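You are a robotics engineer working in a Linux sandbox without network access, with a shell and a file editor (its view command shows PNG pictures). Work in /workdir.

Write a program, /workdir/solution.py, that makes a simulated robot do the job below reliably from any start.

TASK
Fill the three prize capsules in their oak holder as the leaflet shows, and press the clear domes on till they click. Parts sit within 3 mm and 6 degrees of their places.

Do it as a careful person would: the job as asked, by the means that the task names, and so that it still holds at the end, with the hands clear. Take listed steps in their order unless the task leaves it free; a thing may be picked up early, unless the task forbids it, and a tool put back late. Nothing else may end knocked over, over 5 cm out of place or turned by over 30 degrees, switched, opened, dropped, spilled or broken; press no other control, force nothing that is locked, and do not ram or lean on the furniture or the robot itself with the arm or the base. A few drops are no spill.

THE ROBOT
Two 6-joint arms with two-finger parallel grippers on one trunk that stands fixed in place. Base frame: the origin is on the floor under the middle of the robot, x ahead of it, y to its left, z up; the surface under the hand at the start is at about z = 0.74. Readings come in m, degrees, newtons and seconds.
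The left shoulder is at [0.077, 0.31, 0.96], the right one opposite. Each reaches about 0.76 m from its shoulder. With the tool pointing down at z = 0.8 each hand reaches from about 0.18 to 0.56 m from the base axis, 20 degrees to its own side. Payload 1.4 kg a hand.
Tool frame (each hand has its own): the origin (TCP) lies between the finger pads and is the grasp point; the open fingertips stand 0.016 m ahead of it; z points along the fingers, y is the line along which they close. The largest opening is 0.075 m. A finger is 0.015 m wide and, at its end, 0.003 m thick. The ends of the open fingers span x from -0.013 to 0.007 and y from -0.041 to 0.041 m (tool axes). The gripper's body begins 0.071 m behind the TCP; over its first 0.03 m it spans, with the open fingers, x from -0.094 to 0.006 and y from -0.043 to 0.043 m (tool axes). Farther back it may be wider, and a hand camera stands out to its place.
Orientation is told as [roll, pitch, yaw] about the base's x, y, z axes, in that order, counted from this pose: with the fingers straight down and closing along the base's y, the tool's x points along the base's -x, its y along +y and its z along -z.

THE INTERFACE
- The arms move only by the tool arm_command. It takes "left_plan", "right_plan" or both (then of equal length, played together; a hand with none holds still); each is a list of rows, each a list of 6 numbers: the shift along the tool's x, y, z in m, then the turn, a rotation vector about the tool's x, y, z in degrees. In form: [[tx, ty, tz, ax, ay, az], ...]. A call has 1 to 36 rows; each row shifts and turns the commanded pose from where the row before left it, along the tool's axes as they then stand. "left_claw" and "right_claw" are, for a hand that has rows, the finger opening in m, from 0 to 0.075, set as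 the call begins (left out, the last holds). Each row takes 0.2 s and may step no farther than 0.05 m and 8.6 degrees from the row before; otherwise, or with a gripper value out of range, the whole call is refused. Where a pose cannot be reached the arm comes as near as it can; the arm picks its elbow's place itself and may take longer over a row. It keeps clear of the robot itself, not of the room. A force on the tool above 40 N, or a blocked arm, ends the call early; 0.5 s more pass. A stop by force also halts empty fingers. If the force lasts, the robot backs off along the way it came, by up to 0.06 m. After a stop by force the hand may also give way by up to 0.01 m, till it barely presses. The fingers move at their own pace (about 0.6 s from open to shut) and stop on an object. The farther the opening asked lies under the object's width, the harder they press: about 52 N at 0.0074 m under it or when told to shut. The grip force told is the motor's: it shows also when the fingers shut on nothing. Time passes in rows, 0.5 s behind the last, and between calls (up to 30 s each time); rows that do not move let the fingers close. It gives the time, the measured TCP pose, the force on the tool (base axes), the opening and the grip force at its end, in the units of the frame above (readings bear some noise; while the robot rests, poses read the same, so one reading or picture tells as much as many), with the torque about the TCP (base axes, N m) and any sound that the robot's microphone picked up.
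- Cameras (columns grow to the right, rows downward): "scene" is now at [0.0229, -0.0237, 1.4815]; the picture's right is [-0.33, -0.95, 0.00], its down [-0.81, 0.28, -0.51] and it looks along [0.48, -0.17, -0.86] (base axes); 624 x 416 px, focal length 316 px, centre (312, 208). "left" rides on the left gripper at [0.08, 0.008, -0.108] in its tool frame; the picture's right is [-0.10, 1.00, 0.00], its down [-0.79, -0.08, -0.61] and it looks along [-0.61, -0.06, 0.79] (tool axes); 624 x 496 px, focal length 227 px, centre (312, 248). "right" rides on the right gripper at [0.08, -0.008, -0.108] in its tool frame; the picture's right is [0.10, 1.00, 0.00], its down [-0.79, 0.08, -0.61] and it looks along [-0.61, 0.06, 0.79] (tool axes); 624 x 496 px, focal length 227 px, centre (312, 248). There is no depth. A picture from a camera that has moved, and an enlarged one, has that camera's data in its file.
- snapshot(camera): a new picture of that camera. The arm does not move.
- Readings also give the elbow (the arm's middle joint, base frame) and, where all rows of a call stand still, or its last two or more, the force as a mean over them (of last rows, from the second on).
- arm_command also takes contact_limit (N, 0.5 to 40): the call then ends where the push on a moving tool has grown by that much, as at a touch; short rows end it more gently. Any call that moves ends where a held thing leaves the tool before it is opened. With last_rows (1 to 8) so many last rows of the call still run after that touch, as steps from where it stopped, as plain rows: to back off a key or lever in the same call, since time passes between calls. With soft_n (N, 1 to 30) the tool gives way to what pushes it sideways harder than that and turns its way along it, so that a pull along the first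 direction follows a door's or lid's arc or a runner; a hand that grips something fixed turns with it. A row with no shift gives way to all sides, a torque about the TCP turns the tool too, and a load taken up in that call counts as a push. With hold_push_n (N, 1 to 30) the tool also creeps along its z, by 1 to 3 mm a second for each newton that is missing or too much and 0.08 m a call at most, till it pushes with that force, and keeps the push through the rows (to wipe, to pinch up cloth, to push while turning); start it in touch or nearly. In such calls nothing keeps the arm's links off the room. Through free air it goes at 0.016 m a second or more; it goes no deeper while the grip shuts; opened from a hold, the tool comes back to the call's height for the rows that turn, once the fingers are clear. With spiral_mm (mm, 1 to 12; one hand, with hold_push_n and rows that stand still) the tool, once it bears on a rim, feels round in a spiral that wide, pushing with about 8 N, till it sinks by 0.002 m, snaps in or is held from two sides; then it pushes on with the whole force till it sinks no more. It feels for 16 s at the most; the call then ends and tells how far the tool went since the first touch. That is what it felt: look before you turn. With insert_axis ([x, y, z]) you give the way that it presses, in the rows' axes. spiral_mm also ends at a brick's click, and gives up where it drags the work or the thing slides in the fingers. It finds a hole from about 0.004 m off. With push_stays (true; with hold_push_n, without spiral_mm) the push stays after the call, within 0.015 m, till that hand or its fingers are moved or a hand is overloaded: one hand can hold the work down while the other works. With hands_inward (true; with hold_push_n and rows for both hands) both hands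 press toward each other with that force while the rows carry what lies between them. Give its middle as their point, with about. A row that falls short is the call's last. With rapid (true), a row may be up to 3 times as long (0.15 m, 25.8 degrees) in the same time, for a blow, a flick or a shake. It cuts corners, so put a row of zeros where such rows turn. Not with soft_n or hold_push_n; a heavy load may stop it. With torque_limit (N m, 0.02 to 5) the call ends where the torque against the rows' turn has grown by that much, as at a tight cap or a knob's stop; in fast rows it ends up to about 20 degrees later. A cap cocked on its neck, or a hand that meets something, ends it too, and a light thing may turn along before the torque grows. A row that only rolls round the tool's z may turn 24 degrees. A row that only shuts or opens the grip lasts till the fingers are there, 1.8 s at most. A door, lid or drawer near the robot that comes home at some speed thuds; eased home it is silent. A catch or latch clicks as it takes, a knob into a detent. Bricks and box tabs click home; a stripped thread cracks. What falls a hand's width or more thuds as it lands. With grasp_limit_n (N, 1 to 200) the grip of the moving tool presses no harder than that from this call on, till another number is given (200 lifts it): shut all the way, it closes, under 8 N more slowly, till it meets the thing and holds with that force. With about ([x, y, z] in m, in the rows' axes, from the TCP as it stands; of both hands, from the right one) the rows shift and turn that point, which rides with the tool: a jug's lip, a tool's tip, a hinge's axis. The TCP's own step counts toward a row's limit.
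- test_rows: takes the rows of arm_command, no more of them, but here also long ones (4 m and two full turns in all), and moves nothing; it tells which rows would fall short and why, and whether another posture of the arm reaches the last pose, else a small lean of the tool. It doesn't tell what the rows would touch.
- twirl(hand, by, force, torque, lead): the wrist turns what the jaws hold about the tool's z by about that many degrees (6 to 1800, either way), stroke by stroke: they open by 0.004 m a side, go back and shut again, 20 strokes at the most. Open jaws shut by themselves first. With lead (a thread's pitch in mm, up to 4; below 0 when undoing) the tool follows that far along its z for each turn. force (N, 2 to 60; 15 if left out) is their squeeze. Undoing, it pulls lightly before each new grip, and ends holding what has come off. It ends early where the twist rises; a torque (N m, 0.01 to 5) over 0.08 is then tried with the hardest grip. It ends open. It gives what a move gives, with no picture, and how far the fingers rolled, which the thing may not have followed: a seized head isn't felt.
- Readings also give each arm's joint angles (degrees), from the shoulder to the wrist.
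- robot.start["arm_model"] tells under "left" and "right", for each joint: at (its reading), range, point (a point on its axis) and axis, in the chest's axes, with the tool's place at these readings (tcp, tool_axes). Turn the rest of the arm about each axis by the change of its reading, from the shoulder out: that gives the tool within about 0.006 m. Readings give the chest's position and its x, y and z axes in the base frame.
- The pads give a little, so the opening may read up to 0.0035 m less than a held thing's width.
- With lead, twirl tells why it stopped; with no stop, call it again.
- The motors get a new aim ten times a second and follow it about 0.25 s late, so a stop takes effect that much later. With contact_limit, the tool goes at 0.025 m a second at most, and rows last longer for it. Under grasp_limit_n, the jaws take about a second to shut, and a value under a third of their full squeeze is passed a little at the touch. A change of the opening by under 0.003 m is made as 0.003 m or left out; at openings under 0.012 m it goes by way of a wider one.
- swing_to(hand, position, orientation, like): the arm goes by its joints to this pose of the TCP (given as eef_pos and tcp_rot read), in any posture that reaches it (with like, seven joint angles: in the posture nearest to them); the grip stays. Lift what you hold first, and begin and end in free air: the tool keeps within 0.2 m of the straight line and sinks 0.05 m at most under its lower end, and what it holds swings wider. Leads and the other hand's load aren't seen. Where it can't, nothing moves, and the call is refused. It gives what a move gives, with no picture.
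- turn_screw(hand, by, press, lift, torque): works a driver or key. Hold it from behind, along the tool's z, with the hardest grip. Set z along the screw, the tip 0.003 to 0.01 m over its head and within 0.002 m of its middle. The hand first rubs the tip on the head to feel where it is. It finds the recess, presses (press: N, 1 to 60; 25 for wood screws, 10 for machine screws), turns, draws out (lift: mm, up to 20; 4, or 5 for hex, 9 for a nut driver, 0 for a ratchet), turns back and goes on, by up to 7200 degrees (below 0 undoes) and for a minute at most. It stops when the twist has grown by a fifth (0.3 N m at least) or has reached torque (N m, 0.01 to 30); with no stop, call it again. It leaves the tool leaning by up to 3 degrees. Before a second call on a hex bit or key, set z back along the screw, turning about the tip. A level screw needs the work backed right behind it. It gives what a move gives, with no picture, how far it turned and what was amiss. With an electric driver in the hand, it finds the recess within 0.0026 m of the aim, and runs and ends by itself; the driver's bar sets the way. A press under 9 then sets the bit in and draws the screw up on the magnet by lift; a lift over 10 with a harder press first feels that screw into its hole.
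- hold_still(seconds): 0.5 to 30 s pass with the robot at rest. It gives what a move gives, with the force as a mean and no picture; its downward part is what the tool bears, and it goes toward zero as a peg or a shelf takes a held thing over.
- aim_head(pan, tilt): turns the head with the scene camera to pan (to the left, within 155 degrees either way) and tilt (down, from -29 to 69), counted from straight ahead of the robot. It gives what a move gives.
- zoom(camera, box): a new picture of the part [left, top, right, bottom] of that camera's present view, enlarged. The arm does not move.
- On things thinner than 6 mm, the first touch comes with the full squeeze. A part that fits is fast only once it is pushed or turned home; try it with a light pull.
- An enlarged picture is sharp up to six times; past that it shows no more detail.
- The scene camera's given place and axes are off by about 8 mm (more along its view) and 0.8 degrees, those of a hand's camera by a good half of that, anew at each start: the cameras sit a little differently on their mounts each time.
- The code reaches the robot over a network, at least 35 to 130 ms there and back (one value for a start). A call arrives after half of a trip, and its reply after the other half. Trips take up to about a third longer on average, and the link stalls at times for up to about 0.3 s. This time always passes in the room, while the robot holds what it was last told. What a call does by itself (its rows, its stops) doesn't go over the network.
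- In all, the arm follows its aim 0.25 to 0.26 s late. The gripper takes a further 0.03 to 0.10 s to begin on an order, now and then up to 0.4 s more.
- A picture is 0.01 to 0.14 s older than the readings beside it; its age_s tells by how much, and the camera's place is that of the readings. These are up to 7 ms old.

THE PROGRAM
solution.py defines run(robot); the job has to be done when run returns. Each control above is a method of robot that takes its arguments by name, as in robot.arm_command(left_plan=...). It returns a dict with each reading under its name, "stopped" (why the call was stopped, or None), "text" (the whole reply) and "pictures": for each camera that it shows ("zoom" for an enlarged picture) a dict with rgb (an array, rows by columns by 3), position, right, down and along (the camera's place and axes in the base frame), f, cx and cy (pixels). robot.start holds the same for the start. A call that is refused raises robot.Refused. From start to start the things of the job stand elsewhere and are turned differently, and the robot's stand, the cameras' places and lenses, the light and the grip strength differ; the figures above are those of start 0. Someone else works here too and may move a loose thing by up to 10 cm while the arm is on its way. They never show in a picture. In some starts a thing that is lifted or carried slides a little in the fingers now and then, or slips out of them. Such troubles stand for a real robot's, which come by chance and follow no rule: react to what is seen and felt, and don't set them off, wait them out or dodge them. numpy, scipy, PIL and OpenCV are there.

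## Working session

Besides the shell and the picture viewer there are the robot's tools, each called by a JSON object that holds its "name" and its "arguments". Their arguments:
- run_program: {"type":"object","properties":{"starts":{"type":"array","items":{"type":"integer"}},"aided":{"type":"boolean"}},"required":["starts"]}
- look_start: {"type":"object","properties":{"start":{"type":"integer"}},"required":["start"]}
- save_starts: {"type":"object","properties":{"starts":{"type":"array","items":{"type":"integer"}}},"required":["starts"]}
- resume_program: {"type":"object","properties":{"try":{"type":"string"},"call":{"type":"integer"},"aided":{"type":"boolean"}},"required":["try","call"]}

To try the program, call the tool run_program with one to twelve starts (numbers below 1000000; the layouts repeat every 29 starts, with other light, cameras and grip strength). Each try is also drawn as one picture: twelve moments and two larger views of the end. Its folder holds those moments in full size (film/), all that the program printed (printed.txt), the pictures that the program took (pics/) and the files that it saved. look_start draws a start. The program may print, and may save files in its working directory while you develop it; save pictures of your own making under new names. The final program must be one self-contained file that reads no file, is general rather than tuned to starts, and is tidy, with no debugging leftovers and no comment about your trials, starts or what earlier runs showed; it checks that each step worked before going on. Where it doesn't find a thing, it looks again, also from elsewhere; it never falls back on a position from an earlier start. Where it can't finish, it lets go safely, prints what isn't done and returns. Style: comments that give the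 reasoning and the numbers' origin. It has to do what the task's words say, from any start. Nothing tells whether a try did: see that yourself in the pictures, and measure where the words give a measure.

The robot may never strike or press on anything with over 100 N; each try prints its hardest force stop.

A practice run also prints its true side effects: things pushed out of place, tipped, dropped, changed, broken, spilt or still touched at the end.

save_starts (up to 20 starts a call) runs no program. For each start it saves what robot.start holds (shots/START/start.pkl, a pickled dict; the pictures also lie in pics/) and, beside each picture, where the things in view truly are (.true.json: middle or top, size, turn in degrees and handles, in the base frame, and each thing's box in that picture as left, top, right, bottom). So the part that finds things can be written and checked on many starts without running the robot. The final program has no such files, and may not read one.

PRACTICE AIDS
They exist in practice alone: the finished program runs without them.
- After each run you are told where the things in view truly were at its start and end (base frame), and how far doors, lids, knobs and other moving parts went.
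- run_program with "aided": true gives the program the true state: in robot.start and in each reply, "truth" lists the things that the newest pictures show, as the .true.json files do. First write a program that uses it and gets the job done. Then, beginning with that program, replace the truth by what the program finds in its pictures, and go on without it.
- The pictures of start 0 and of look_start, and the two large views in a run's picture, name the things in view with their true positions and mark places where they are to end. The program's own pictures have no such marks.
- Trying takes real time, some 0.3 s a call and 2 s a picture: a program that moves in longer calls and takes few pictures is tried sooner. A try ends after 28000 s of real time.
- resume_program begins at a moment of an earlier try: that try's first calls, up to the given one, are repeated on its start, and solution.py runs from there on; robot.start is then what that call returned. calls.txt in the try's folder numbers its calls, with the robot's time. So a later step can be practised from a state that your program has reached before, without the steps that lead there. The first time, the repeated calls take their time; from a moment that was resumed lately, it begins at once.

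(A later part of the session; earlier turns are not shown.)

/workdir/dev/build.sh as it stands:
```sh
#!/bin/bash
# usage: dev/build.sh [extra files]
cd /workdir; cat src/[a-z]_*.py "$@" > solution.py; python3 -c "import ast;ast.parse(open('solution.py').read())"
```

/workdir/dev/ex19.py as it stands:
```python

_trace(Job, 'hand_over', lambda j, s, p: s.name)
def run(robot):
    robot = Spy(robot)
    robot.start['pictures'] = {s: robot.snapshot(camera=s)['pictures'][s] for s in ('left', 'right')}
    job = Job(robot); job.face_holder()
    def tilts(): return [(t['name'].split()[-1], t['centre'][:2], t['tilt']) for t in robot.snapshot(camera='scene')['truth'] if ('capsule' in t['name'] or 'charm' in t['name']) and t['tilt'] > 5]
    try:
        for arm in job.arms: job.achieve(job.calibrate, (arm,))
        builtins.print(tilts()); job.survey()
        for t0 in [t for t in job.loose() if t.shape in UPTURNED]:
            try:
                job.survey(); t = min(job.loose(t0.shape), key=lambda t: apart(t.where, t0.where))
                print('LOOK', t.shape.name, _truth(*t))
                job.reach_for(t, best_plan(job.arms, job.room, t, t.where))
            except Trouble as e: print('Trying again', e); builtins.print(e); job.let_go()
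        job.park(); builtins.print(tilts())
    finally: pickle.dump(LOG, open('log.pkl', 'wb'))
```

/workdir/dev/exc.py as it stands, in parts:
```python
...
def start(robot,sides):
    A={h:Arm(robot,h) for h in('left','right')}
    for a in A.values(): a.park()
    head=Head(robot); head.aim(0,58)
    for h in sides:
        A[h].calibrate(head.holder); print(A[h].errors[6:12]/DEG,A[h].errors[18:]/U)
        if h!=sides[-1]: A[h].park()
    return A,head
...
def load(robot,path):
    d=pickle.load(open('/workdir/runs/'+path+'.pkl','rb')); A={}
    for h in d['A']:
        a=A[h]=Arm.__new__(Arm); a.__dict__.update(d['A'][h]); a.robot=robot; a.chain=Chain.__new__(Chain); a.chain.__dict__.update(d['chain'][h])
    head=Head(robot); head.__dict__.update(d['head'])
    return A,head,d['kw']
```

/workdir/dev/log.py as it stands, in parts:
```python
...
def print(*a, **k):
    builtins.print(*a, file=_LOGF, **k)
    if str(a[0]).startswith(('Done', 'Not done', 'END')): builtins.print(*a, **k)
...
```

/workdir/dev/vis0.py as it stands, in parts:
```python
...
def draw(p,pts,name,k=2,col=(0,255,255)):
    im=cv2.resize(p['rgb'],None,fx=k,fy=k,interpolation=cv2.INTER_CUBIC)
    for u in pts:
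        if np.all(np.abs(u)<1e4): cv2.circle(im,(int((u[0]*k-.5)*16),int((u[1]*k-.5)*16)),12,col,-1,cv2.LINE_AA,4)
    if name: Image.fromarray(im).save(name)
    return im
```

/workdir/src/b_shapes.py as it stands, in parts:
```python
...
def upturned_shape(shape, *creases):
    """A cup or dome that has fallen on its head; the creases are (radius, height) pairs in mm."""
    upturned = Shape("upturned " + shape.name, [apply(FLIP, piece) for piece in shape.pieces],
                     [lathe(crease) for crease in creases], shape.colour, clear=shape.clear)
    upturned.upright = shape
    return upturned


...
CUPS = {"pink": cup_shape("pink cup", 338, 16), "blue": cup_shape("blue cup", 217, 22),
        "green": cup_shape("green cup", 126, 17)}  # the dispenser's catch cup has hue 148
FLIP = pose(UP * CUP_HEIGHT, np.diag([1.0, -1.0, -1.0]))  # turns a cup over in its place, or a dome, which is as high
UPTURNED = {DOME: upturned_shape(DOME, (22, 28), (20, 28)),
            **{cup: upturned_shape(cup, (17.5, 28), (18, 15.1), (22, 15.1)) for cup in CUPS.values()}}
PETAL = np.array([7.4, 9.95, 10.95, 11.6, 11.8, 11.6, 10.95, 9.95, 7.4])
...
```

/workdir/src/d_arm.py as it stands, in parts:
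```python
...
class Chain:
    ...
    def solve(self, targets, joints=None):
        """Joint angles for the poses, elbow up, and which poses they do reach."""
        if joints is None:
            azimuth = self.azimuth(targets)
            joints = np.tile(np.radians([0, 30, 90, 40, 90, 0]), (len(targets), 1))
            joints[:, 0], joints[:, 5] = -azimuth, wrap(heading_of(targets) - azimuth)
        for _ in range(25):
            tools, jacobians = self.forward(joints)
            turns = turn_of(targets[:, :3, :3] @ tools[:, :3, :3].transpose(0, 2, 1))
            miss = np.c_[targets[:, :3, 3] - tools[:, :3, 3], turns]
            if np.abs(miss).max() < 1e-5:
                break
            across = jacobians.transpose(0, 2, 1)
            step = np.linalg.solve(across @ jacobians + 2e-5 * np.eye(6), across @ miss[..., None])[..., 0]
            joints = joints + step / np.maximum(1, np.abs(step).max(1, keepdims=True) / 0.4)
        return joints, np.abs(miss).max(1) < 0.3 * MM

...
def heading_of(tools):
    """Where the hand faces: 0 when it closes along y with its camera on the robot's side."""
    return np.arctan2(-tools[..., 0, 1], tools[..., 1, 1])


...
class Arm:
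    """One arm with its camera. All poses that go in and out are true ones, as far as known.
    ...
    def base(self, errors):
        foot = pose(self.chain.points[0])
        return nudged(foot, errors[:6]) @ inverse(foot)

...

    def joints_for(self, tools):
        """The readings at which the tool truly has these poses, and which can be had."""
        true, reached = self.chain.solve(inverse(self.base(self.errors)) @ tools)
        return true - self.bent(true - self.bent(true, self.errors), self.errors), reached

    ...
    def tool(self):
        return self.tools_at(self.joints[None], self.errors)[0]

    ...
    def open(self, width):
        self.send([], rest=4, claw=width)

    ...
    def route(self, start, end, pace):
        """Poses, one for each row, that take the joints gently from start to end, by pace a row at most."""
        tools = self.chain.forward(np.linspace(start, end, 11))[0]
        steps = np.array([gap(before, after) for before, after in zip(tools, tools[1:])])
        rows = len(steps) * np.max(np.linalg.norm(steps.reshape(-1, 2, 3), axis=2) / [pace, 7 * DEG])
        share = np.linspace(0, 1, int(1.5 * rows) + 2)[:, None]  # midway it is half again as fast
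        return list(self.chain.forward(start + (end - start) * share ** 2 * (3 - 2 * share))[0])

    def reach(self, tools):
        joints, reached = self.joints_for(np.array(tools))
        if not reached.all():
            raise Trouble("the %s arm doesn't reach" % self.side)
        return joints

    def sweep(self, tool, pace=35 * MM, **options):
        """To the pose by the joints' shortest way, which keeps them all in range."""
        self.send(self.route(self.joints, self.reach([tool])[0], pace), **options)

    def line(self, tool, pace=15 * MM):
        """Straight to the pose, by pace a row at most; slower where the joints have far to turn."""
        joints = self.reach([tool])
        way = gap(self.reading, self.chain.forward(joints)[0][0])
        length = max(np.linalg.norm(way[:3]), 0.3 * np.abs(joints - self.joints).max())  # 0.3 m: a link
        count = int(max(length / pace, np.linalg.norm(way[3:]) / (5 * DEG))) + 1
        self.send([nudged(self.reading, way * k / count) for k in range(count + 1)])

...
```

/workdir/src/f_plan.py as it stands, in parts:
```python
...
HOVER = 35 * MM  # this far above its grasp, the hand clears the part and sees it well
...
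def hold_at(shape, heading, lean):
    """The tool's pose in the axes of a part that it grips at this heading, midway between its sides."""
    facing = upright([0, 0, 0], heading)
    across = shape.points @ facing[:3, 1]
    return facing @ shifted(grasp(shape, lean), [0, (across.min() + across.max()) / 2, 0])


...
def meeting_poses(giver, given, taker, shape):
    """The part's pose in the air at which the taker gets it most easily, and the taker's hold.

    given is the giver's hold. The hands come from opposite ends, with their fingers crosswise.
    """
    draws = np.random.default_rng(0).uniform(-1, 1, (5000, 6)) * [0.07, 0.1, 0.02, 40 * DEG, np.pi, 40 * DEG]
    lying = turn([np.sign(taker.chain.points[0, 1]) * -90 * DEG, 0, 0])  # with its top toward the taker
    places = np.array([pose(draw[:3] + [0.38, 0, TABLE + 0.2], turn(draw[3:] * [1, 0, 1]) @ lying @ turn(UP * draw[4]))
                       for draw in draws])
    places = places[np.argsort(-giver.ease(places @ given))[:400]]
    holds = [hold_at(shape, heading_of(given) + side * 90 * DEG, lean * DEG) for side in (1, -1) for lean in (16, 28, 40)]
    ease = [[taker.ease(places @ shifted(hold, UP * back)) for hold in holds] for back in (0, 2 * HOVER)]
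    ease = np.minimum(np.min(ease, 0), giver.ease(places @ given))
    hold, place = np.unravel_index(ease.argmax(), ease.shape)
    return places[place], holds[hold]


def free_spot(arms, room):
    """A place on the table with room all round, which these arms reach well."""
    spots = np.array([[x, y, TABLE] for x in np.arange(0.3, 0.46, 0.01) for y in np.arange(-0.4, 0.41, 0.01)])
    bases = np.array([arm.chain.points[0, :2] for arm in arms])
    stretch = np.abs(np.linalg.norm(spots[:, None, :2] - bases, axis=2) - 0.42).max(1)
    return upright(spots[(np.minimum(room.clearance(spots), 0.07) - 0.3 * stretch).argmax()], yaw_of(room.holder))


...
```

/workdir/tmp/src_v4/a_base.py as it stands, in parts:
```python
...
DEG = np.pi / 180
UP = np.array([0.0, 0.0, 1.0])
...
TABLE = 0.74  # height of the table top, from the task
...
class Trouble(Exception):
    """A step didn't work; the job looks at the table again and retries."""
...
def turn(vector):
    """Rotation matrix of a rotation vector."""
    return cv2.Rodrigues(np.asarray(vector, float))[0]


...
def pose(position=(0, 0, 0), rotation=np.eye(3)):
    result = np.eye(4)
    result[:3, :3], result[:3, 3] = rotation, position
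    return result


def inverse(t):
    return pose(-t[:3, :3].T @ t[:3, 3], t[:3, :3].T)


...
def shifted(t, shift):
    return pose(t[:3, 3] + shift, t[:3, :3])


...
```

```bash
cd /workdir; export OMP_NUM_THREADS=1 OPENBLAS_NUM_THREADS=1
cat > dev/t84.py <<'E'
exec(open('/workdir/dev/util.py').read())
class R: start=pickle.load(open(sorted(glob.glob('/workdir/shots/*/start.pkl'))[0],'rb'))
A=[Arm(R,s) for s in ('left','right')]
print(np.degrees(A[0].chain.limits).T)
for g,t in (A,A[::-1]):
  for hd in np.arange(-1.5,1.6,.5):
    sh=CUPS['pink']; given=FLIP@hold_at(UPTURNED[sh],hd,16*DEG)
    w,h=meeting_poses(g,given,t,sh)
    J,ok=t.joints_for(np.array([w@shifted(h,UP*b) for b in (.07,.05,.035,.02,0)]))
    print(g.side,hd,w[:3,3],w[:3,2],ok.all(),np.degrees(J[0]).round(),np.degrees(J[-1]).round(),np.degrees(np.abs(np.diff(J,axis=0)).max()).round())
E
python3 dev/t84.py
```

```text
[[-148.  -88.    2.  -88.    2. -118.]
 [ 173.  118.  175.   88.  178.  118.]]
left -1.5 [ 0.44 -0.1   0.95] [ 0.38 -0.91 -0.17] True [-8. 46. 84. 55. 17. 36.] [  0.  33. 105.  20.  19.  64.] 177.0
left -1.0 [ 0.45 -0.04  0.93] [ 0.1  -0.98 -0.15] True [ -1.  32. 106.  27.  30.  82.] [  9.  28. 113.  10.  34. 100.] 196.0
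left -0.5 [ 0.42 -0.06  0.95] [ 0.29 -0.91 -0.29] True [-3. 54. 71. 83. 26. 48.] [ 6. 43. 86. 62. 23. 68.] 141.0
left 0.0 [ 0.44 -0.05  0.93] [ 0.21 -0.95 -0.23] True [ -3.  42. 115. -21.   8.  87.] [  7.  40. 123. -53.  16. 113.] 214.0
left 0.5 [ 0.42 -0.08  0.94] [ 0.2  -0.97 -0.14] True [-5. 46. 78. 82. 36. 61.] [ 5. 38. 88. 66. 33. 77.] 142.0
left 1.0 [0.43 0.08 0.94] [-0.36 -0.89 -0.28] True [  18.   49.  127.  -90.    3. -112.] [  25.   48.  116.  -75.   10. -114.] 5.0
left 1.5 [ 0.44 -0.09  0.94] [ 0.37 -0.88 -0.29] True [-7. 51. 83. 56. 13. 37.] [  1.  36. 107.  11.  14.  73.] 170.0
right -1.5 [0.41 0.08 0.93] [ 0.02  0.99 -0.17] True [-7. 40. 95. 69. 33. 72.] [  3.  34. 102.  53.  30.  91.] 6.0
right -1.0 [0.45 0.1  0.95] [ 0.03  1.   -0.07] True [-8. 33. 92. 62. 36. 73.] [ 2. 27. 99. 45. 36. 91.] 5.0
right -0.5 [0.42 0.09 0.93] [ 0.18  0.97 -0.16] True [-8. 40. 94. 59. 30. 58.] [  2.  31. 105.  39.  30.  78.] 6.0
right 0.0 [0.44 0.03 0.95] [ 0.15  0.99 -0.04] True [ 2. 40. 80. 69. 38. 80.] [12. 35. 86. 55. 38. 95.] 4.0
right 0.5 [0.45 0.08 0.95] [ 0.25  0.94 -0.24] True [-7. 41. 94. 43. 20. 58.] [  3.  31. 108.  15.  22.  83.] 9.0
right 1.0 [0.44 0.03 0.95] [ 0.13  0.95 -0.28] True [ 0. 44. 88. 56. 24. 75.] [10. 36. 98. 34. 24. 98.] 7.0
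right 1.5 [0.42 0.08 0.93] [ 0.07  0.98 -0.19] True [ -7.  30. 114.  26.  26.  76.] [  4.  24. 122.   4.  30.  99.] 7.0
```

```bash
cd /workdir; export OMP_NUM_THREADS=1 OPENBLAS_NUM_THREADS=1
cat > dev/t85.py <<'E'
exec(open('/workdir/dev/util.py').read())
class R: start=pickle.load(open(sorted(glob.glob('/workdir/shots/*/start.pkl'))[0],'rb'))
A=[Arm(R,s) for s in ('left','right')]
def meeting_poses(giver, given, taker, shape,H=0.22):
    lying = turn([np.sign(taker.chain.points[0, 1]) * -90 * DEG, 0, 0])  # with its top toward the taker
    random, span = np.random.default_rng(0), np.array([0.08, 0.12, 0.05, 60 * DEG, np.pi, 60 * DEG, 1])
    best = np.zeros((1, 7))
    for share in (1, 0.3, 0.15, 0.07):
        draws = np.clip(random.choice(best, 1000) + random.uniform(-span, span, (1000, 7)) * share, -span, span)
        places = np.array([pose(draw[:3] + [0.38, 0, TABLE + H], turn(draw[3:6] * [1, 0, 1]) @ lying @ turn(UP * draw[4])) for draw in draws])
        holds = np.array([hold_at(shape, heading_of(given) + np.sign(draw[6]) * 90 * DEG, (16 + 24 * abs(draw[6])) * DEG) for draw in draws])
        ease = np.min([giver.ease(places @ given), taker.ease(places @ holds), taker.ease(places @ pose(UP * 2 * HOVER) @ holds)], 0)
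        best = draws[np.argsort(-ease)[:20]]
    return places[ease.argmax()], holds[ease.argmax()]
for H in (0.22,):
 for g,t in (A,A[::-1]):
  for hd,lean in ((-1.5,16),(0,16),(1,16),(0.3,8),(0.3,28),(0.3,44)):
    t0=time.time(); sh=CUPS['pink']; given=FLIP@hold_at(UPTURNED[sh],hd,lean*DEG)
    w,h=meeting_poses(g,given,t,sh,H)
    P=np.array([w@shifted(h,UP*b) for b in (.07,.05,.035,.02,0)]); J,ok=t.joints_for(P)
    print(g.side,hd,lean,w[:3,3],w[:3,2],np.degrees(g.joints_for((w@given)[None])[0][0]).round(),np.degrees(J[-1]).round(),np.degrees(np.abs(np.diff(J,axis=0)).max()).round(),(t.ease(P)/DEG).round(),round(np.degrees(np.arccos(-h[2,2]))),round(time.time()-t0,1))
E
python3 dev/t85.py
```

```text
left -1.5 16 [ 0.46 -0.07  0.92] [ 0.09 -0.99 -0.12] [ 29.  44. 111. -60.  50.  77.] [ 4. 39. 96. 38. 26. 89.] 7.0 [25. 24. 24. 24. 24.] 33 0.8
left 0 16 [ 0.4  -0.03  1.01] [ 0.14 -0.98 -0.12] [ 28.  21. 131. -65.  49.  55.] [ 13.   7. 125.   1.  38. 103.] 5.0 [20. 19. 19. 19. 15.] 40 0.8
left 1 16 [ 0.39 -0.06  0.99] [ 0.06 -1.   -0.04] [ 31.  27. 129. -66.  50.  80.] [  8.  13. 113.  36.  35.  99.] 6.0 [27. 26. 25. 24. 19.] 36 0.8
left 0.3 8 [ 0.44 -0.07  0.92] [ 0.15 -0.99 -0.05] [ 28.  46. 113. -67.  44.  75.] [ 5. 37. 98. 37. 27. 84.] 7.0 [25. 25. 25. 25. 25.] 30 0.8
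left 0.3 28 [0.46 0.04 0.98] [-0.13 -0.98  0.15] [12. 45. 75. 65. 19. 98.] [ 22.  24. 121. -38.  49.  90.] 3.0 [17. 18. 18. 19. 20.] 18 0.8
left 0.3 44 [0.43 0.12 0.97] [-0.01 -0.96  0.29] [ 3. 34. 92. 65. 27. 89.] [ 33.  25. 112. -24.  58.  81.] 3.0 [21. 22. 23. 23. 24.] 22 0.8
right -1.5 16 [0.39 0.12 0.91] [-0.03  0.97 -0.23] [ 38.  39. 114. -46.  54.  80.] [ -3.  31. 114.  45.  26.  85.] 7.0 [23. 26. 26. 25. 23.] 39 0.8
right 0 16 [0.45 0.12 0.97] [ 0.05  0.99 -0.16] [ 34.  40. 105. -49.  53.  70.] [ -2.  26. 104.  40.  30.  85.] 6.0 [28. 27. 27. 28. 28.] 40 0.8
right 1 16 [0.46 0.1  1.01] [ 0.05  1.   -0.06] [ 31.  37. 105. -55.  49.  70.] [  1.  21. 100.  38.  33.  89.] 6.0 [28. 29. 29. 30. 29.] 37 0.8
right 0.3 8 [0.46 0.11 0.95] [ 0.09  0.99 -0.07] [ 31.  46. 100. -54.  44.  69.] [ -0.  28. 101.  38.  34.  83.] 5.0 [31. 31. 32. 31. 30.] 40 0.8
right 0.3 28 [0.45 0.11 0.96] [-0.04  0.99 -0.09] [ 35.  39. 113. -62.  60.  80.] [ -1.  23. 106.  39.  33.  95.] 6.0 [30. 30. 29. 28. 23.] 38 0.7
right 0.3 44 [ 0.41 -0.03  0.91] [-0.04  0.92  0.39] [15. 53. 80. 71. 18. 92.] [ 26.  16. 127. -15.  63.  85.] 3.0 [16. 16. 16. 16. 17.] 26 0.7
```

```bash
cd /workdir; python3 - <<'E'
import re
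p='src/f_plan.py'; s=open(p).read()
a=s.index('    draws = np.random.default_rng(0).uniform(-1, 1, (5000, 6))'); b=s.index('def free_spot')
s=s[:a]+'''    lying = turn([np.sign(taker.chain.points[0, 1]) * -90 * DEG, 0, 0])  # with its top toward the taker
    # A draw is the part's shift and turn, and the taker's lean; that one's sign tells its side.
    span, best = np.array([0.08, 0.12, 0.05, 60 * DEG, np.pi, 60 * DEG, 24 * DEG]), np.zeros((1, 7))
    random = np.random.default_rng(0)
    for share in (1, 0.3, 0.15, 0.07):  # ever nearer to the best so far
        draws = np.clip(random.choice(best, 1000) + random.uniform(-span, span, (1000, 7)) * share, -span, span)
        places = np.array([pose(draw[:3] + [0.38, 0, TABLE + 0.25],
                                turn(draw[3:6] * [1, 0, 1]) @ lying @ turn(UP * draw[4])) for draw in draws])
        holds = np.array([hold_at(shape, heading_of(given) + np.sign(lean) * 90 * DEG, 16 * DEG + abs(lean))
                          for lean in draws[:, 6]])
        ease = np.min([giver.ease(places @ given), taker.ease(places @ holds),
                       taker.ease(places @ pose(UP * 2 * HOVER) @ holds)], 0)
        best = draws[np.argsort(-ease)[:20]]
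    return places[ease.argmax()], holds[ease.argmax()]


'''+s[b:]
open(p,'w').write(s)
p='src/d_arm.py'; s=open(p).read()
s=s.replace('''    def joints_for(self, tools):
        """The readings at which the tool truly has these poses, and which can be had."""
        true, reached = self.chain.solve(inverse(self.base(self.errors)) @ tools)''','''    def joints_for(self, tools, near=None):
        """The readings at which the tool truly has these poses, and which can be had."""
        true, reached = self.chain.solve(inverse(self.base(self.errors)) @ tools, near)''')
s=s.replace('''    def reach(self, tools):
        joints, reached = self.joints_for(np.array(tools))
        if not reached.all():
            raise Trouble("the %s arm doesn't reach" % self.side)
        return joints
''','''    def reach(self, tool, near=None):
        joints, reached = self.joints_for(tool[None], near)
        if not reached[0]:
            raise Trouble("the %s arm doesn't reach" % self.side)
        return joints
''')
s=s.replace("self.route(self.joints, self.reach([tool])[0], pace)","self.route(self.joints, self.reach(tool)[0], pace)")
s=s.replace("joints = self.reach([tool])\n","joints = self.reach(tool, self.joints[None])\n")
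s=s.replace('''"""Joint angles for the poses, elbow up, and which poses they do reach."""''','''"""Joint angles for the poses (near these, else elbow up), and which poses they do reach."""''')
open(p,'w').write(s)
p='src/b_shapes.py'; s=open(p).read()
s=s.replace("upturned_shape(cup, (17.5, 28), (18, 15.1), (22, 15.1))","upturned_shape(cup, (17.9, 27), (18, 18), (22, 15))")
open(p,'w').write(s)
E
grep -n "\.reach(" src/* dev/ex19.py; dev/build.sh dev/log.py dev/ex19.py
```

```text
src/d_arm.py:229:        self.send(self.route(self.joints, self.reach(tool)[0], pace), **options)
src/d_arm.py:233:        joints = self.reach(tool, self.joints[None])
```

{"name": "resume_program", "arguments": {"try": "051_start1", "call": 653, "aided": true}}

```text
start 1: the program ran to its end; ended at 1862 s after 221 calls; force stops 0; side effects: none; picture: runs/056_start1/film.png
truly, at the start (base frame, m): capsule cup middle [0.278, 0.215, 0.754], turned 48.0 degrees; puffy star charm middle [0.59, 0.282, 0.746], turned 76.0 degrees; capsule cup middle [0.422, 0.224, 0.754], turned 36.0 degrees; puffy heart charm middle [0.385, -0.135, 0.746], turned 124.0 degrees; capsule cup middle [0.571, 0.404, 0.754], turned -153.0 degrees; puffy flower charm middle [0.473, 0.36, 0.746], turned 7.0 degrees; capsule dome middle [0.339, 0.066, 0.754], turned 111.0 degrees; capsule dome middle [0.563, -0.272, 0.754], turned -7.0 degrees; capsule dome middle [0.538, -0.083, 0.754], turned -39.0 degrees; dispenser tube middle [0.505, 0.445, 0.781], turned -90.0 degrees; gumball bead middle [0.425, 0.495, 0.764], turned -90.0 degrees; gumball bead middle [0.425, 0.545, 0.764], turned -90.0 degrees; bead rest middle [0.425, 0.545, 0.747], turned -90.0 degrees; dispenser lid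 middle [0.505, 0.52, 0.746], turned -90.0 degrees; puffy butterfly charm middle [0.551, 0.04, 0.746], turned -78.0 degrees; gumball bead middle [0.425, 0.595, 0.764], turned -90.0 degrees
truly, at the end (base frame, m): capsule cup middle [0.37, -0.01, 0.754], turned 12.0 degrees; puffy star charm middle [0.258, 0.087, 0.75], turned -129.0 degrees; capsule cup middle [0.311, 0.171, 0.754], turned -11.0 degrees; puffy heart charm middle [0.363, -0.131, 0.746], turned -71.0 degrees; capsule cup middle [0.449, -0.164, 0.754], turned 145.0 degrees; puffy flower charm middle [0.267, -0.127, 0.746], turned -91.0 degrees; capsule dome middle [0.358, 0.069, 0.754], turned 111.0 degrees; capsule dome middle [0.454, 0.363, 0.754], turned 46.0 degrees; capsule dome middle [0.449, -0.394, 0.754], turned 114.0 degrees; gumball bead middle [0.425, 0.545, 0.764], turned -90.0 degrees; gumball bead middle [0.425, 0.495, 0.764], turned -90.0 degrees; gumball bead middle [0.425, 0.595, 0.764], turned -90.0 degrees; bead rest middle [0.425, 0.545, 0.747], turned -90.0 degrees; dispenser tube middle [0.505, 0.445, 0.781], turned -90.0 degrees; dispenser lid middle [0.505, 0.52, 0.746], turned -90.0 degrees; catch cup middle [0.505, 0.595, 0.749], turned -90.0 degrees
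[('charm', [0.258, 0.087], 90), ('cup', [0.397, 0.117], 180), ('dome', [0.297, 0.005], 180), ('dome', [0.289, -0.038], 180)]
the blue cup had to be turned over
the dome had to be turned over
the dome had to be turned over
[('charm', [0.258, 0.087], 90)]
```

{"name": "resume_program", "arguments": {"try": "051_start3", "call": 654, "aided": true}}

```text
start 3: the program ran to its end; ended at 1937 s after 257 calls; force stops 0; side effects: none; picture: runs/057_start3/film.png
truly, at the start (base frame, m): capsule cup middle [0.342, 0.296, 0.754], turned -42.0 degrees; puffy star charm middle [0.531, -0.028, 0.746], turned 28.0 degrees; capsule cup middle [0.454, 0.291, 0.754], turned 119.0 degrees; puffy heart charm middle [0.357, 0.004, 0.746], turned 118.0 degrees; capsule cup middle [0.535, 0.244, 0.754], turned 60.0 degrees; puffy flower charm middle [0.34, 0.089, 0.746], turned 54.0 degrees; capsule dome middle [0.566, 0.118, 0.754], turned -143.0 degrees; capsule dome middle [0.502, -0.204, 0.754], turned 42.0 degrees; capsule dome middle [0.521, -0.094, 0.754], turned 71.0 degrees; dispenser tube middle [0.505, 0.445, 0.781], turned -90.0 degrees; gumball bead middle [0.425, 0.495, 0.764], turned -90.0 degrees; gumball bead middle [0.425, 0.545, 0.764], turned -90.0 degrees; bead rest middle [0.425, 0.545, 0.747], turned -90.0 degrees; puffy butterfly charm middle [0.551, 0.04, 0.746], turned -78.0 degrees; dispenser lid middle [0.505, 0.52, 0.746], turned -90.0 degrees; gumball bead middle [0.425, 0.595, 0.764], turned -90.0 degrees
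truly, at the end (base frame, m): capsule cup middle [0.469, 0.355, 0.754], turned 58.0 degrees; puffy star charm middle [0.457, -0.127, 0.746], turned -97.0 degrees; capsule cup middle [0.284, 0.03, 0.761], turned 42.0 degrees; puffy heart charm middle [0.386, -0.02, 0.746], turned -89.0 degrees; capsule cup middle [0.471, 0.264, 0.754], turned 51.0 degrees; puffy flower charm middle [0.466, -0.391, 0.746], turned -176.0 degrees; capsule dome middle [0.337, -0.15, 0.754], turned 138.0 degrees; capsule dome middle [0.474, -0.213, 0.754], turned -109.0 degrees; capsule dome middle [0.477, -0.303, 0.754], turned -63.0 degrees; gumball bead middle [0.425, 0.545, 0.764], turned -90.0 degrees; gumball bead middle [0.425, 0.495, 0.764], turned -90.0 degrees; gumball bead middle [0.425, 0.595, 0.764], turned -90.0 degrees; bead rest middle [0.425, 0.545, 0.747], turned -90.0 degrees; dispenser tube middle [0.505, 0.445, 0.781], turned -90.0 degrees; dispenser lid middle [0.505, 0.52, 0.746], turned -90.0 degrees; catch cup middle [0.505, 0.595, 0.749], turned -90.0 degrees
[('cup', [0.345, 0.036], 180), ('cup', [0.284, 0.03], 72), ('cup', [0.321, 0.125], 180), ('dome', [0.294, -0.048], 180), ('dome', [0.339, -0.091], 180)]
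the pink cup had to be turned over
the blue cup had to be turned over
the green cup isn't where the head saw it
the dome had to be turned over
the dome had to be turned over
[('cup', [0.284, 0.03], 72)]
```

```bash
cd /workdir; cp -r src tmp/src_v5; dev/build.sh dev/log.py
```

```text
(no output)
```

{"name": "run_program", "arguments": {"starts": [106,103,104,110,111,112,113,114,115,116]}}

```text
start 106: the program ran to its end; ended at 1309 s after 713 calls; force stops 0; side effects: none; picture: runs/058_start106/film.png
truly, at the start (base frame, m): capsule cup middle [0.549, 0.165, 0.754], turned 165.0 degrees; puffy star charm middle [0.371, -0.087, 0.746], turned -75.0 degrees; capsule cup middle [0.323, 0.068, 0.754], turned 99.0 degrees; puffy heart charm middle [0.513, 0.101, 0.746], turned 107.0 degrees; capsule cup middle [0.528, -0.076, 0.754], turned 120.0 degrees; puffy flower charm middle [0.587, 0.069, 0.746], turned 91.0 degrees; capsule dome middle [0.296, -0.083, 0.754], turned 141.0 degrees; capsule dome middle [0.586, -0.269, 0.754], turned 178.0 degrees; capsule dome middle [0.56, -0.184, 0.754], turned 63.0 degrees; dispenser tube middle [0.505, 0.395, 0.781], turned -90.0 degrees; gumball bead middle [0.425, 0.445, 0.764], turned -90.0 degrees; puffy butterfly charm middle [0.551, -0.01, 0.746], turned -78.0 degrees; gumball bead middle [0.425, 0.495, 0.764], turned -90.0 degrees; bead rest middle [0.425, 0.495, 0.747], turned -90.0 degrees; dispenser lid middle [0.505, 0.47, 0.746], turned -90.0 degrees; gumball bead middle [0.425, 0.545, 0.764], turned -90.0 degrees
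truly, at the end (base frame, m): capsule cup middle [0.46, 0.095, 0.765], turned 154.0 degrees; puffy star charm middle [0.461, 0.095, 0.76], turned -93.0 degrees; capsule cup middle [0.46, 0.019, 0.765], turned 31.0 degrees; puffy heart charm middle [0.459, 0.02, 0.76], turned -92.0 degrees; capsule cup middle [0.46, -0.055, 0.765], turned 44.0 degrees; puffy flower charm middle [0.461, -0.055, 0.76], turned -91.0 degrees; capsule dome middle [0.46, 0.095, 0.787], turned -176.0 degrees; capsule dome middle [0.46, -0.055, 0.787], turned -155.0 degrees; capsule dome middle [0.46, 0.019, 0.787], turned 90.0 degrees; gumball bead middle [0.425, 0.495, 0.764], turned -90.0 degrees; gumball bead middle [0.425, 0.545, 0.764], turned -90.0 degrees; gumball bead middle [0.425, 0.445, 0.764], turned -90.0 degrees; bead rest middle [0.425, 0.495, 0.747], turned -90.0 degrees; dispenser tube middle [0.505, 0.395, 0.781], turned -90.0 degrees; dispenser lid middle [0.505, 0.47, 0.746], turned -90.0 degrees; catch cup middle [0.505, 0.545, 0.749], turned -90.0 degrees
Done: three capsules are filled and clicked shut.
END calls 713 t 1309.0 cpu 121

start 103: the program ran to its end; ended at 1695 s after 953 calls; force stops 0; side effects: none; picture: runs/058_start103/film.png
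truly, at the start (base frame, m): capsule cup middle [0.289, 0.154, 0.754], turned 98.0 degrees; puffy star charm middle [0.588, -0.201, 0.746], turned -142.0 degrees; capsule cup middle [0.456, 0.245, 0.754], turned -107.0 degrees; puffy heart charm middle [0.404, 0.1, 0.746], turned 19.0 degrees; capsule cup middle [0.535, 0.235, 0.754], turned -140.0 degrees; puffy flower charm middle [0.573, 0.141, 0.746], turned 50.0 degrees; capsule dome middle [0.555, -0.112, 0.754], turned 96.0 degrees; capsule dome middle [0.621, 0.078, 0.754], turned -62.0 degrees; capsule dome middle [0.382, -0.232, 0.754], turned 73.0 degrees; dispenser tube middle [0.505, 0.395, 0.781], turned -90.0 degrees; puffy butterfly charm middle [0.551, -0.01, 0.746], turned -78.0 degrees; gumball bead middle [0.425, 0.445, 0.764], turned -90.0 degrees; gumball bead middle [0.425, 0.495, 0.764], turned -90.0 degrees; bead rest middle [0.425, 0.495, 0.747], turned -90.0 degrees; dispenser lid middle [0.505, 0.47, 0.746], turned -90.0 degrees
truly, at the end (base frame, m): capsule cup middle [0.459, 0.095, 0.765], turned 82.0 degrees; puffy star charm middle [0.462, 0.096, 0.76], turned -91.0 degrees; capsule cup middle [0.46, 0.02, 0.765], turned -139.0 degrees; puffy heart charm middle [0.46, 0.021, 0.76], turned -91.0 degrees; capsule cup middle [0.46, -0.055, 0.765], turned 167.0 degrees; puffy flower charm middle [0.46, -0.054, 0.76], turned -90.0 degrees; capsule dome middle [0.459, 0.095, 0.787], turned 118.0 degrees; capsule dome middle [0.46, -0.055, 0.787], turned -83.0 degrees; capsule dome middle [0.46, 0.02, 0.787], turned 100.0 degrees; gumball bead middle [0.425, 0.545, 0.764], turned -90.0 degrees; gumball bead middle [0.425, 0.495, 0.764], turned -90.0 degrees; gumball bead middle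 [0.425, 0.445, 0.764], turned -90.0 degrees; bead rest middle [0.425, 0.495, 0.747], turned -90.0 degrees; dispenser tube middle [0.505, 0.395, 0.781], turned -90.0 degrees; catch cup middle [0.505, 0.545, 0.749], turned -90.0 degrees; dispenser lid middle [0.505, 0.47, 0.746], turned -90.0 degrees
Done: three capsules are filled and clicked shut.
END calls 953 t 1694.4 cpu 157

start 104: the program ran to its end; ended at 1621 s after 858 calls; force stops 0; side effects: none; picture: runs/058_start104/film.png
truly, at the start (base frame, m): capsule cup middle [0.56, 0.232, 0.754], turned -35.0 degrees; capsule cup middle [0.433, 0.169, 0.754], turned 47.0 degrees; puffy heart charm middle [0.628, 0.11, 0.746], turned 164.0 degrees; capsule cup middle [0.469, 0.297, 0.754], turned -47.0 degrees; puffy flower charm middle [0.563, 0.082, 0.746], turned -107.0 degrees; capsule dome middle [0.439, -0.148, 0.754], turned -76.0 degrees; capsule dome middle [0.513, -0.135, 0.754], turned 109.0 degrees; capsule dome middle [0.617, -0.306, 0.754], turned 154.0 degrees; puffy butterfly charm middle [0.601, -0.01, 0.746], turned -78.0 degrees; dispenser tube middle [0.555, 0.395, 0.781], turned -90.0 degrees; gumball bead middle [0.475, 0.445, 0.764], turned -90.0 degrees; gumball bead middle [0.475, 0.495, 0.764], turned -90.0 degrees; bead rest middle [0.475, 0.495, 0.747], turned -90.0 degrees
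truly, at the end (base frame, m): capsule cup middle [0.51, 0.095, 0.765], turned -58.0 degrees; puffy star charm middle [0.51, 0.095, 0.76], turned -91.0 degrees; capsule cup middle [0.51, 0.019, 0.765], turned 104.0 degrees; puffy heart charm middle [0.511, 0.019, 0.76], turned -88.0 degrees; capsule cup middle [0.51, -0.055, 0.765], turned -52.0 degrees; puffy flower charm middle [0.51, -0.053, 0.76], turned -90.0 degrees; capsule dome middle [0.51, 0.095, 0.787], turned -52.0 degrees; capsule dome middle [0.51, -0.055, 0.787], turned 71.0 degrees; capsule dome middle [0.51, 0.019, 0.787], turned -169.0 degrees; gumball bead middle [0.475, 0.495, 0.764], turned -90.0 degrees; gumball bead middle [0.475, 0.545, 0.764], turned -90.0 degrees; gumball bead middle [0.475, 0.445, 0.764], turned -90.0 degrees; bead rest middle [0.475, 0.495, 0.747], turned -90.0 degrees; dispenser tube middle [0.555, 0.395, 0.781], turned -90.0 degrees; catch cup middle [0.555, 0.545, 0.749], turned -90.0 degrees; dispenser lid middle [0.555, 0.47, 0.746], turned -90.0 degrees
Done: three capsules are filled and clicked shut.
END calls 858 t 1620.9 cpu 160

start 110: the program ran to its end; ended at 1222 s after 626 calls; force stops 0; side effects: none; picture: runs/058_start110/film.png
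truly, at the start (base frame, m): capsule cup middle [0.546, 0.274, 0.754], turned -63.0 degrees; puffy star charm middle [0.655, -0.207, 0.746], turned 99.0 degrees; capsule cup middle [0.395, 0.252, 0.754], turned -146.0 degrees; puffy heart charm middle [0.61, 0.1, 0.746], turned -13.0 degrees; capsule cup middle [0.393, 0.047, 0.754], turned 153.0 degrees; puffy flower charm middle [0.565, 0.132, 0.746], turned -7.0 degrees; capsule dome middle [0.668, -0.006, 0.754], turned 129.0 degrees; capsule dome middle [0.469, -0.087, 0.754], turned 94.0 degrees; capsule dome middle [0.565, -0.134, 0.754], turned -173.0 degrees; puffy butterfly charm middle [0.601, 0.04, 0.746], turned -78.0 degrees; dispenser tube middle [0.555, 0.445, 0.781], turned -90.0 degrees; gumball bead middle [0.475, 0.495, 0.764], turned -90.0 degrees; gumball bead middle [0.475, 0.545, 0.764], turned -90.0 degrees; bead rest middle [0.475, 0.545, 0.747], turned -90.0 degrees; dispenser lid middle [0.555, 0.52, 0.746], turned -90.0 degrees
truly, at the end (base frame, m): capsule cup middle [0.51, 0.145, 0.765], turned -79.0 degrees; puffy star charm middle [0.511, 0.146, 0.76], turned -91.0 degrees; capsule cup middle [0.51, 0.069, 0.765], turned -175.0 degrees; puffy heart charm middle [0.51, 0.069, 0.76], turned -89.0 degrees; capsule cup middle [0.51, -0.005, 0.765], turned 130.0 degrees; puffy flower charm middle [0.511, -0.004, 0.76], turned -91.0 degrees; capsule dome middle [0.51, -0.005, 0.787], turned 127.0 degrees; capsule dome middle [0.51, 0.145, 0.787], turned 143.0 degrees; capsule dome middle [0.51, 0.069, 0.787], turned -153.0 degrees; gumball bead middle [0.475, 0.545, 0.764], turned -90.0 degrees; gumball bead middle [0.475, 0.495, 0.764], turned -90.0 degrees; gumball bead middle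 [0.475, 0.595, 0.764], turned -90.0 degrees; bead rest middle [0.475, 0.545, 0.747], turned -90.0 degrees; dispenser tube middle [0.555, 0.445, 0.781], turned -90.0 degrees; dispenser lid middle [0.555, 0.52, 0.746], turned -90.0 degrees; catch cup middle [0.555, 0.595, 0.749], turned -90.0 degrees
Done: three capsules are filled and clicked shut.
END calls 626 t 1222.1 cpu 120

start 111: the program ran to its end; ended at 1172 s after 641 calls; force stops 0; side effects: none; picture: runs/058_start111/film.png
truly, at the start (base frame, m): capsule cup middle [0.505, 0.352, 0.754], turned 139.0 degrees; puffy star charm middle [0.607, 0.18, 0.746], turned -168.0 degrees; capsule cup middle [0.387, 0.04, 0.754], turned 42.0 degrees; puffy heart charm middle [0.527, 0.033, 0.746], turned -132.0 degrees; capsule cup middle [0.316, 0.143, 0.754], turned -69.0 degrees; puffy flower charm middle [0.602, 0.223, 0.746], turned -179.0 degrees; capsule dome middle [0.421, -0.193, 0.754], turned -164.0 degrees; capsule dome middle [0.315, 0.008, 0.754], turned 176.0 degrees; capsule dome middle [0.501, -0.207, 0.754], turned -29.0 degrees; puffy butterfly charm middle [0.551, 0.09, 0.746], turned -78.0 degrees
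truly, at the end (base frame, m): capsule cup middle [0.459, 0.195, 0.765], turned 131.0 degrees; puffy star charm middle [0.461, 0.196, 0.76], turned -91.0 degrees; capsule cup middle [0.46, 0.12, 0.765], turned 51.0 degrees; puffy heart charm middle [0.458, 0.119, 0.76], turned -89.0 degrees; capsule cup middle [0.459, 0.045, 0.765], turned -55.0 degrees; puffy flower charm middle [0.46, 0.047, 0.76], turned -90.0 degrees; capsule dome middle [0.459, 0.045, 0.787], turned -140.0 degrees; capsule dome middle [0.459, 0.195, 0.787], turned -149.0 degrees; capsule dome middle [0.46, 0.12, 0.787], turned 2.0 degrees; gumball bead middle [0.425, 0.545, 0.764], turned -90.0 degrees; gumball bead middle [0.425, 0.595, 0.764], turned -90.0 degrees; bead rest middle [0.425, 0.595, 0.747], turned -90.0 degrees; gumball bead middle [0.425, 0.645, 0.764], turned -90.0 degrees; dispenser tube middle [0.505, 0.495, 0.781], turned -90.0 degrees; dispenser lid middle [0.505, 0.57, 0.746], turned -90.0 degrees; catch cup middle [0.505, 0.645, 0.749], turned -90.0 degrees
Done: three capsules are filled and clicked shut.
END calls 641 t 1171.5 cpu 101

start 112: the program ran to its end; ended at 1292 s after 723 calls; force stops 0; side effects: none; picture: runs/058_start112/film.png
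truly, at the start (base frame, m): capsule cup middle [0.362, 0.215, 0.754], turned -111.0 degrees; puffy star charm middle [0.382, -0.144, 0.746], turned 42.0 degrees; capsule cup middle [0.573, 0.048, 0.754], turned 78.0 degrees; puffy heart charm middle [0.336, 0.073, 0.746], turned -67.0 degrees; capsule cup middle [0.576, -0.022, 0.754], turned -71.0 degrees; puffy flower charm middle [0.6, -0.15, 0.746], turned -90.0 degrees; capsule dome middle [0.593, -0.384, 0.754], turned 56.0 degrees; capsule dome middle [0.355, -0.343, 0.754], turned 156.0 degrees; capsule dome middle [0.575, -0.299, 0.754], turned -154.0 degrees; dispenser tube middle [0.505, 0.295, 0.781], turned -90.0 degrees; gumball bead middle [0.425, 0.345, 0.764], turned -90.0 degrees; gumball bead middle [0.425, 0.395, 0.764], turned -90.0 degrees; bead rest middle [0.425, 0.395, 0.747], turned -90.0 degrees; dispenser lid middle [0.505, 0.37, 0.746], turned -90.0 degrees; gumball bead middle [0.425, 0.445, 0.764], turned -90.0 degrees
truly, at the end (base frame, m): capsule cup middle [0.46, -0.005, 0.765], turned -165.0 degrees; puffy star charm middle [0.461, -0.003, 0.76], turned -91.0 degrees; capsule cup middle [0.46, -0.079, 0.765], turned 60.0 degrees; puffy heart charm middle [0.459, -0.08, 0.76], turned -90.0 degrees; capsule cup middle [0.46, -0.155, 0.765], turned -50.0 degrees; puffy flower charm middle [0.46, -0.153, 0.76], turned -91.0 degrees; capsule dome middle [0.46, -0.079, 0.787], turned 84.0 degrees; capsule dome middle [0.46, -0.155, 0.787], turned -166.0 degrees; capsule dome middle [0.46, -0.005, 0.787], turned -116.0 degrees; gumball bead middle [0.425, 0.445, 0.764], turned -90.0 degrees; gumball bead middle [0.425, 0.395, 0.764], turned -90.0 degrees; bead rest middle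 [0.425, 0.395, 0.747], turned -90.0 degrees; gumball bead middle [0.425, 0.345, 0.764], turned -90.0 degrees; catch cup middle [0.505, 0.445, 0.749], turned -90.0 degrees; dispenser lid middle [0.505, 0.37, 0.746], turned -90.0 degrees; dispenser tube middle [0.505, 0.295, 0.781], turned -90.0 degrees
Done: three capsules are filled and clicked shut.
END calls 723 t 1291.9 cpu 108

start 113: the program ran to its end; ended at 1095 s after 565 calls; force stops 0; side effects: none; picture: runs/058_start113/film.png
truly, at the start (base frame, m): capsule cup middle [0.57, 0.242, 0.754], turned 72.0 degrees; puffy star charm middle [0.652, 0.075, 0.746], turned 63.0 degrees; capsule cup middle [0.37, 0.153, 0.754], turned -79.0 degrees; puffy heart charm middle [0.621, -0.225, 0.746], turned -75.0 degrees; capsule cup middle [0.422, 0.26, 0.754], turned 54.0 degrees; puffy flower charm middle [0.551, 0.16, 0.746], turned 122.0 degrees; capsule dome middle [0.462, -0.143, 0.754], turned -119.0 degrees; capsule dome middle [0.399, -0.334, 0.754], turned 51.0 degrees; capsule dome middle [0.586, -0.073, 0.754], turned -180.0 degrees; gumball bead middle [0.475, 0.445, 0.764], turned -90.0 degrees; gumball bead middle [0.475, 0.495, 0.764], turned -90.0 degrees; bead rest middle [0.475, 0.495, 0.747], turned -90.0 degrees; dispenser lid middle [0.555, 0.47, 0.746], turned -90.0 degrees; gumball bead middle [0.475, 0.545, 0.764], turned -90.0 degrees; puffy butterfly charm middle [0.601, -0.01, 0.746], turned -78.0 degrees; catch cup middle [0.555, 0.545, 0.749], turned -90.0 degrees
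truly, at the end (base frame, m): capsule cup middle [0.51, 0.095, 0.765], turned -15.0 degrees; puffy star charm middle [0.511, 0.095, 0.76], turned -90.0 degrees; capsule cup middle [0.509, 0.019, 0.765], turned -97.0 degrees; puffy heart charm middle [0.509, 0.019, 0.76], turned -89.0 degrees; capsule cup middle [0.51, -0.054, 0.765], turned 113.0 degrees; puffy flower charm middle [0.51, -0.053, 0.76], turned -90.0 degrees; capsule dome middle [0.509, 0.019, 0.787], turned -104.0 degrees; capsule dome middle [0.51, -0.054, 0.787], turned 86.0 degrees; capsule dome middle [0.51, 0.095, 0.787], turned -151.0 degrees; gumball bead middle [0.475, 0.545, 0.764], turned -90.0 degrees; gumball bead middle [0.475, 0.495, 0.764], turned -90.0 degrees; gumball bead middle [0.475, 0.445, 0.764], turned -90.0 degrees; bead rest middle [0.475, 0.495, 0.747], turned -90.0 degrees; dispenser tube middle [0.555, 0.395, 0.781], turned -90.0 degrees; catch cup middle [0.555, 0.545, 0.749], turned -90.0 degrees; dispenser lid middle [0.555, 0.47, 0.746], turned -90.0 degrees
Done: three capsules are filled and clicked shut.
END calls 565 t 1094.6 cpu 109

start 114: the program ran to its end; ended at 1454 s after 817 calls; force stops 0; side effects: none; picture: runs/058_start114/film.png
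truly, at the start (base frame, m): capsule cup middle [0.335, 0.21, 0.754], turned -143.0 degrees; capsule cup middle [0.427, 0.149, 0.754], turned 23.0 degrees; puffy heart charm middle [0.594, 0.01, 0.746], turned 149.0 degrees; capsule cup middle [0.629, -0.115, 0.754], turned -97.0 degrees; puffy flower charm middle [0.517, 0.023, 0.746], turned -105.0 degrees; capsule dome middle [0.532, -0.257, 0.754], turned -168.0 degrees; capsule dome middle [0.366, -0.13, 0.754], turned -125.0 degrees; capsule dome middle [0.388, -0.216, 0.754], turned 82.0 degrees; puffy butterfly charm middle [0.551, -0.11, 0.746], turned -78.0 degrees; dispenser tube middle [0.505, 0.295, 0.781], turned -90.0 degrees; gumball bead middle [0.425, 0.345, 0.764], turned -90.0 degrees; gumball bead middle [0.425, 0.395, 0.764], turned -90.0 degrees; bead rest middle [0.425, 0.395, 0.747], turned -90.0 degrees; dispenser lid middle [0.505, 0.37, 0.746], turned -90.0 degrees; gumball bead middle [0.425, 0.445, 0.764], turned -90.0 degrees; catch cup middle [0.505, 0.445, 0.749], turned -90.0 degrees
truly, at the end (base frame, m): capsule cup middle [0.46, -0.005, 0.765], turned 128.0 degrees; puffy star charm middle [0.461, -0.005, 0.76], turned -90.0 degrees; capsule cup middle [0.46, -0.08, 0.765], turned 58.0 degrees; puffy heart charm middle [0.46, -0.08, 0.76], turned -89.0 degrees; capsule cup middle [0.459, -0.155, 0.765], turned -88.0 degrees; puffy flower charm middle [0.459, -0.154, 0.76], turned -94.0 degrees; capsule dome middle [0.459, -0.155, 0.787], turned -145.0 degrees; capsule dome middle [0.46, -0.005, 0.787], turned -108.0 degrees; capsule dome middle [0.46, -0.08, 0.787], turned 97.0 degrees; gumball bead middle [0.425, 0.445, 0.764], turned -90.0 degrees; gumball bead middle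 [0.425, 0.395, 0.764], turned -90.0 degrees; bead rest middle [0.425, 0.395, 0.747], turned -90.0 degrees; gumball bead middle [0.425, 0.345, 0.764], turned -90.0 degrees; catch cup middle [0.505, 0.445, 0.749], turned -90.0 degrees; dispenser lid middle [0.505, 0.37, 0.746], turned -90.0 degrees; dispenser tube middle [0.505, 0.295, 0.781], turned -90.0 degrees
Done: three capsules are filled and clicked shut.
END calls 817 t 1453.9 cpu 131

start 115: the program ran to its end; ended at 1285 s after 704 calls; force stops 0; side effects: none; picture: runs/058_start115/film.png
truly, at the start (base frame, m): capsule cup middle [0.359, 0.246, 0.754], turned -19.0 degrees; puffy star charm middle [0.42, 0.209, 0.746], turned 81.0 degrees; capsule cup middle [0.374, 0.128, 0.754], turned 146.0 degrees; puffy heart charm middle [0.459, 0.265, 0.746], turned 122.0 degrees; capsule cup middle [0.566, 0.398, 0.754], turned 96.0 degrees; puffy flower charm middle [0.507, 0.355, 0.746], turned 84.0 degrees; capsule dome middle [0.416, -0.145, 0.754], turned -15.0 degrees; capsule dome middle [0.548, 0.111, 0.754], turned 30.0 degrees; capsule dome middle [0.514, -0.116, 0.754], turned -111.0 degrees; dispenser tube middle [0.505, 0.445, 0.781], turned -90.0 degrees; gumball bead middle [0.425, 0.495, 0.764], turned -90.0 degrees; puffy butterfly charm middle [0.551, 0.04, 0.746], turned -78.0 degrees; gumball bead middle [0.425, 0.545, 0.764], turned -90.0 degrees; bead rest middle [0.425, 0.545, 0.747], turned -90.0 degrees; dispenser lid middle [0.505, 0.52, 0.746], turned -90.0 degrees; gumball bead middle [0.425, 0.595, 0.764], turned -90.0 degrees
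truly, at the end (base frame, m): capsule cup middle [0.46, 0.145, 0.765], turned 43.0 degrees; puffy star charm middle [0.461, 0.145, 0.76], turned -91.0 degrees; capsule cup middle [0.46, 0.069, 0.765], turned 100.0 degrees; puffy heart charm middle [0.46, 0.07, 0.76], turned -91.0 degrees; capsule cup middle [0.46, -0.005, 0.765], turned 47.0 degrees; puffy flower charm middle [0.459, -0.004, 0.76], turned -90.0 degrees; capsule dome middle [0.46, -0.005, 0.787], turned -6.0 degrees; capsule dome middle [0.46, 0.145, 0.787], turned 30.0 degrees; capsule dome middle [0.46, 0.069, 0.787], turned -90.0 degrees; gumball bead middle [0.425, 0.495, 0.764], turned -90.0 degrees; gumball bead middle [0.425, 0.545, 0.764], turned -90.0 degrees; gumball bead middle [0.425, 0.595, 0.764], turned -90.0 degrees; bead rest middle [0.425, 0.545, 0.747], turned -90.0 degrees; dispenser tube middle [0.505, 0.445, 0.781], turned -90.0 degrees; dispenser lid middle [0.505, 0.52, 0.746], turned -90.0 degrees; catch cup middle [0.505, 0.595, 0.749], turned -90.0 degrees
Done: three capsules are filled and clicked shut.
END calls 704 t 1285.1 cpu 119

start 116: the program ran to its end; ended at 1401 s after 725 calls; force stops 0; side effects: none; picture: runs/058_start116/film.png
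truly, at the start (base frame, m): capsule cup middle [0.637, 0.135, 0.754], turned -1.0 degrees; puffy star charm middle [0.46, -0.048, 0.746], turned -119.0 degrees; capsule cup middle [0.448, 0.219, 0.754], turned 127.0 degrees; puffy heart charm middle [0.39, 0.09, 0.746], turned 45.0 degrees; capsule cup middle [0.554, 0.163, 0.754], turned -105.0 degrees; puffy flower charm middle [0.524, 0.231, 0.746], turned -58.0 degrees; capsule dome middle [0.516, -0.4, 0.754], turned -139.0 degrees; capsule dome middle [0.659, -0.34, 0.754], turned -102.0 degrees; capsule dome middle [0.326, -0.2, 0.754], turned -52.0 degrees; gumball bead middle [0.475, 0.445, 0.764], turned -90.0 degrees; gumball bead middle [0.475, 0.495, 0.764], turned -90.0 degrees; gumball bead middle [0.475, 0.395, 0.764], turned -90.0 degrees; bead rest middle [0.475, 0.445, 0.747], turned -90.0 degrees; dispenser tube middle [0.555, 0.345, 0.781], turned -90.0 degrees; dispenser lid middle [0.555, 0.42, 0.746], turned -90.0 degrees; catch cup middle [0.555, 0.495, 0.749], turned -90.0 degrees
truly, at the end (base frame, m): capsule cup middle [0.511, 0.044, 0.765], turned -5.0 degrees; puffy star charm middle [0.512, 0.044, 0.76], turned -91.0 degrees; capsule cup middle [0.509, -0.031, 0.765], turned 30.0 degrees; puffy heart charm middle [0.508, -0.031, 0.76], turned -89.0 degrees; capsule cup middle [0.511, -0.105, 0.765], turned -116.0 degrees; puffy flower charm middle [0.511, -0.104, 0.76], turned -90.0 degrees; capsule dome middle [0.509, -0.031, 0.787], turned -96.0 degrees; capsule dome middle [0.511, -0.105, 0.787], turned -81.0 degrees; capsule dome middle [0.511, 0.044, 0.787], turned -15.0 degrees; gumball bead middle [0.475, 0.495, 0.764], turned -90.0 degrees; gumball bead middle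 [0.475, 0.445, 0.764], turned -90.0 degrees; bead rest middle [0.475, 0.445, 0.747], turned -90.0 degrees; gumball bead middle [0.475, 0.395, 0.764], turned -90.0 degrees; catch cup middle [0.555, 0.495, 0.749], turned -90.0 degrees; dispenser lid middle [0.555, 0.42, 0.746], turned -90.0 degrees; dispenser tube middle [0.555, 0.345, 0.781], turned -90.0 degrees
Done: three capsules are filled and clicked shut.
END calls 725 t 1401.2 cpu 115
```

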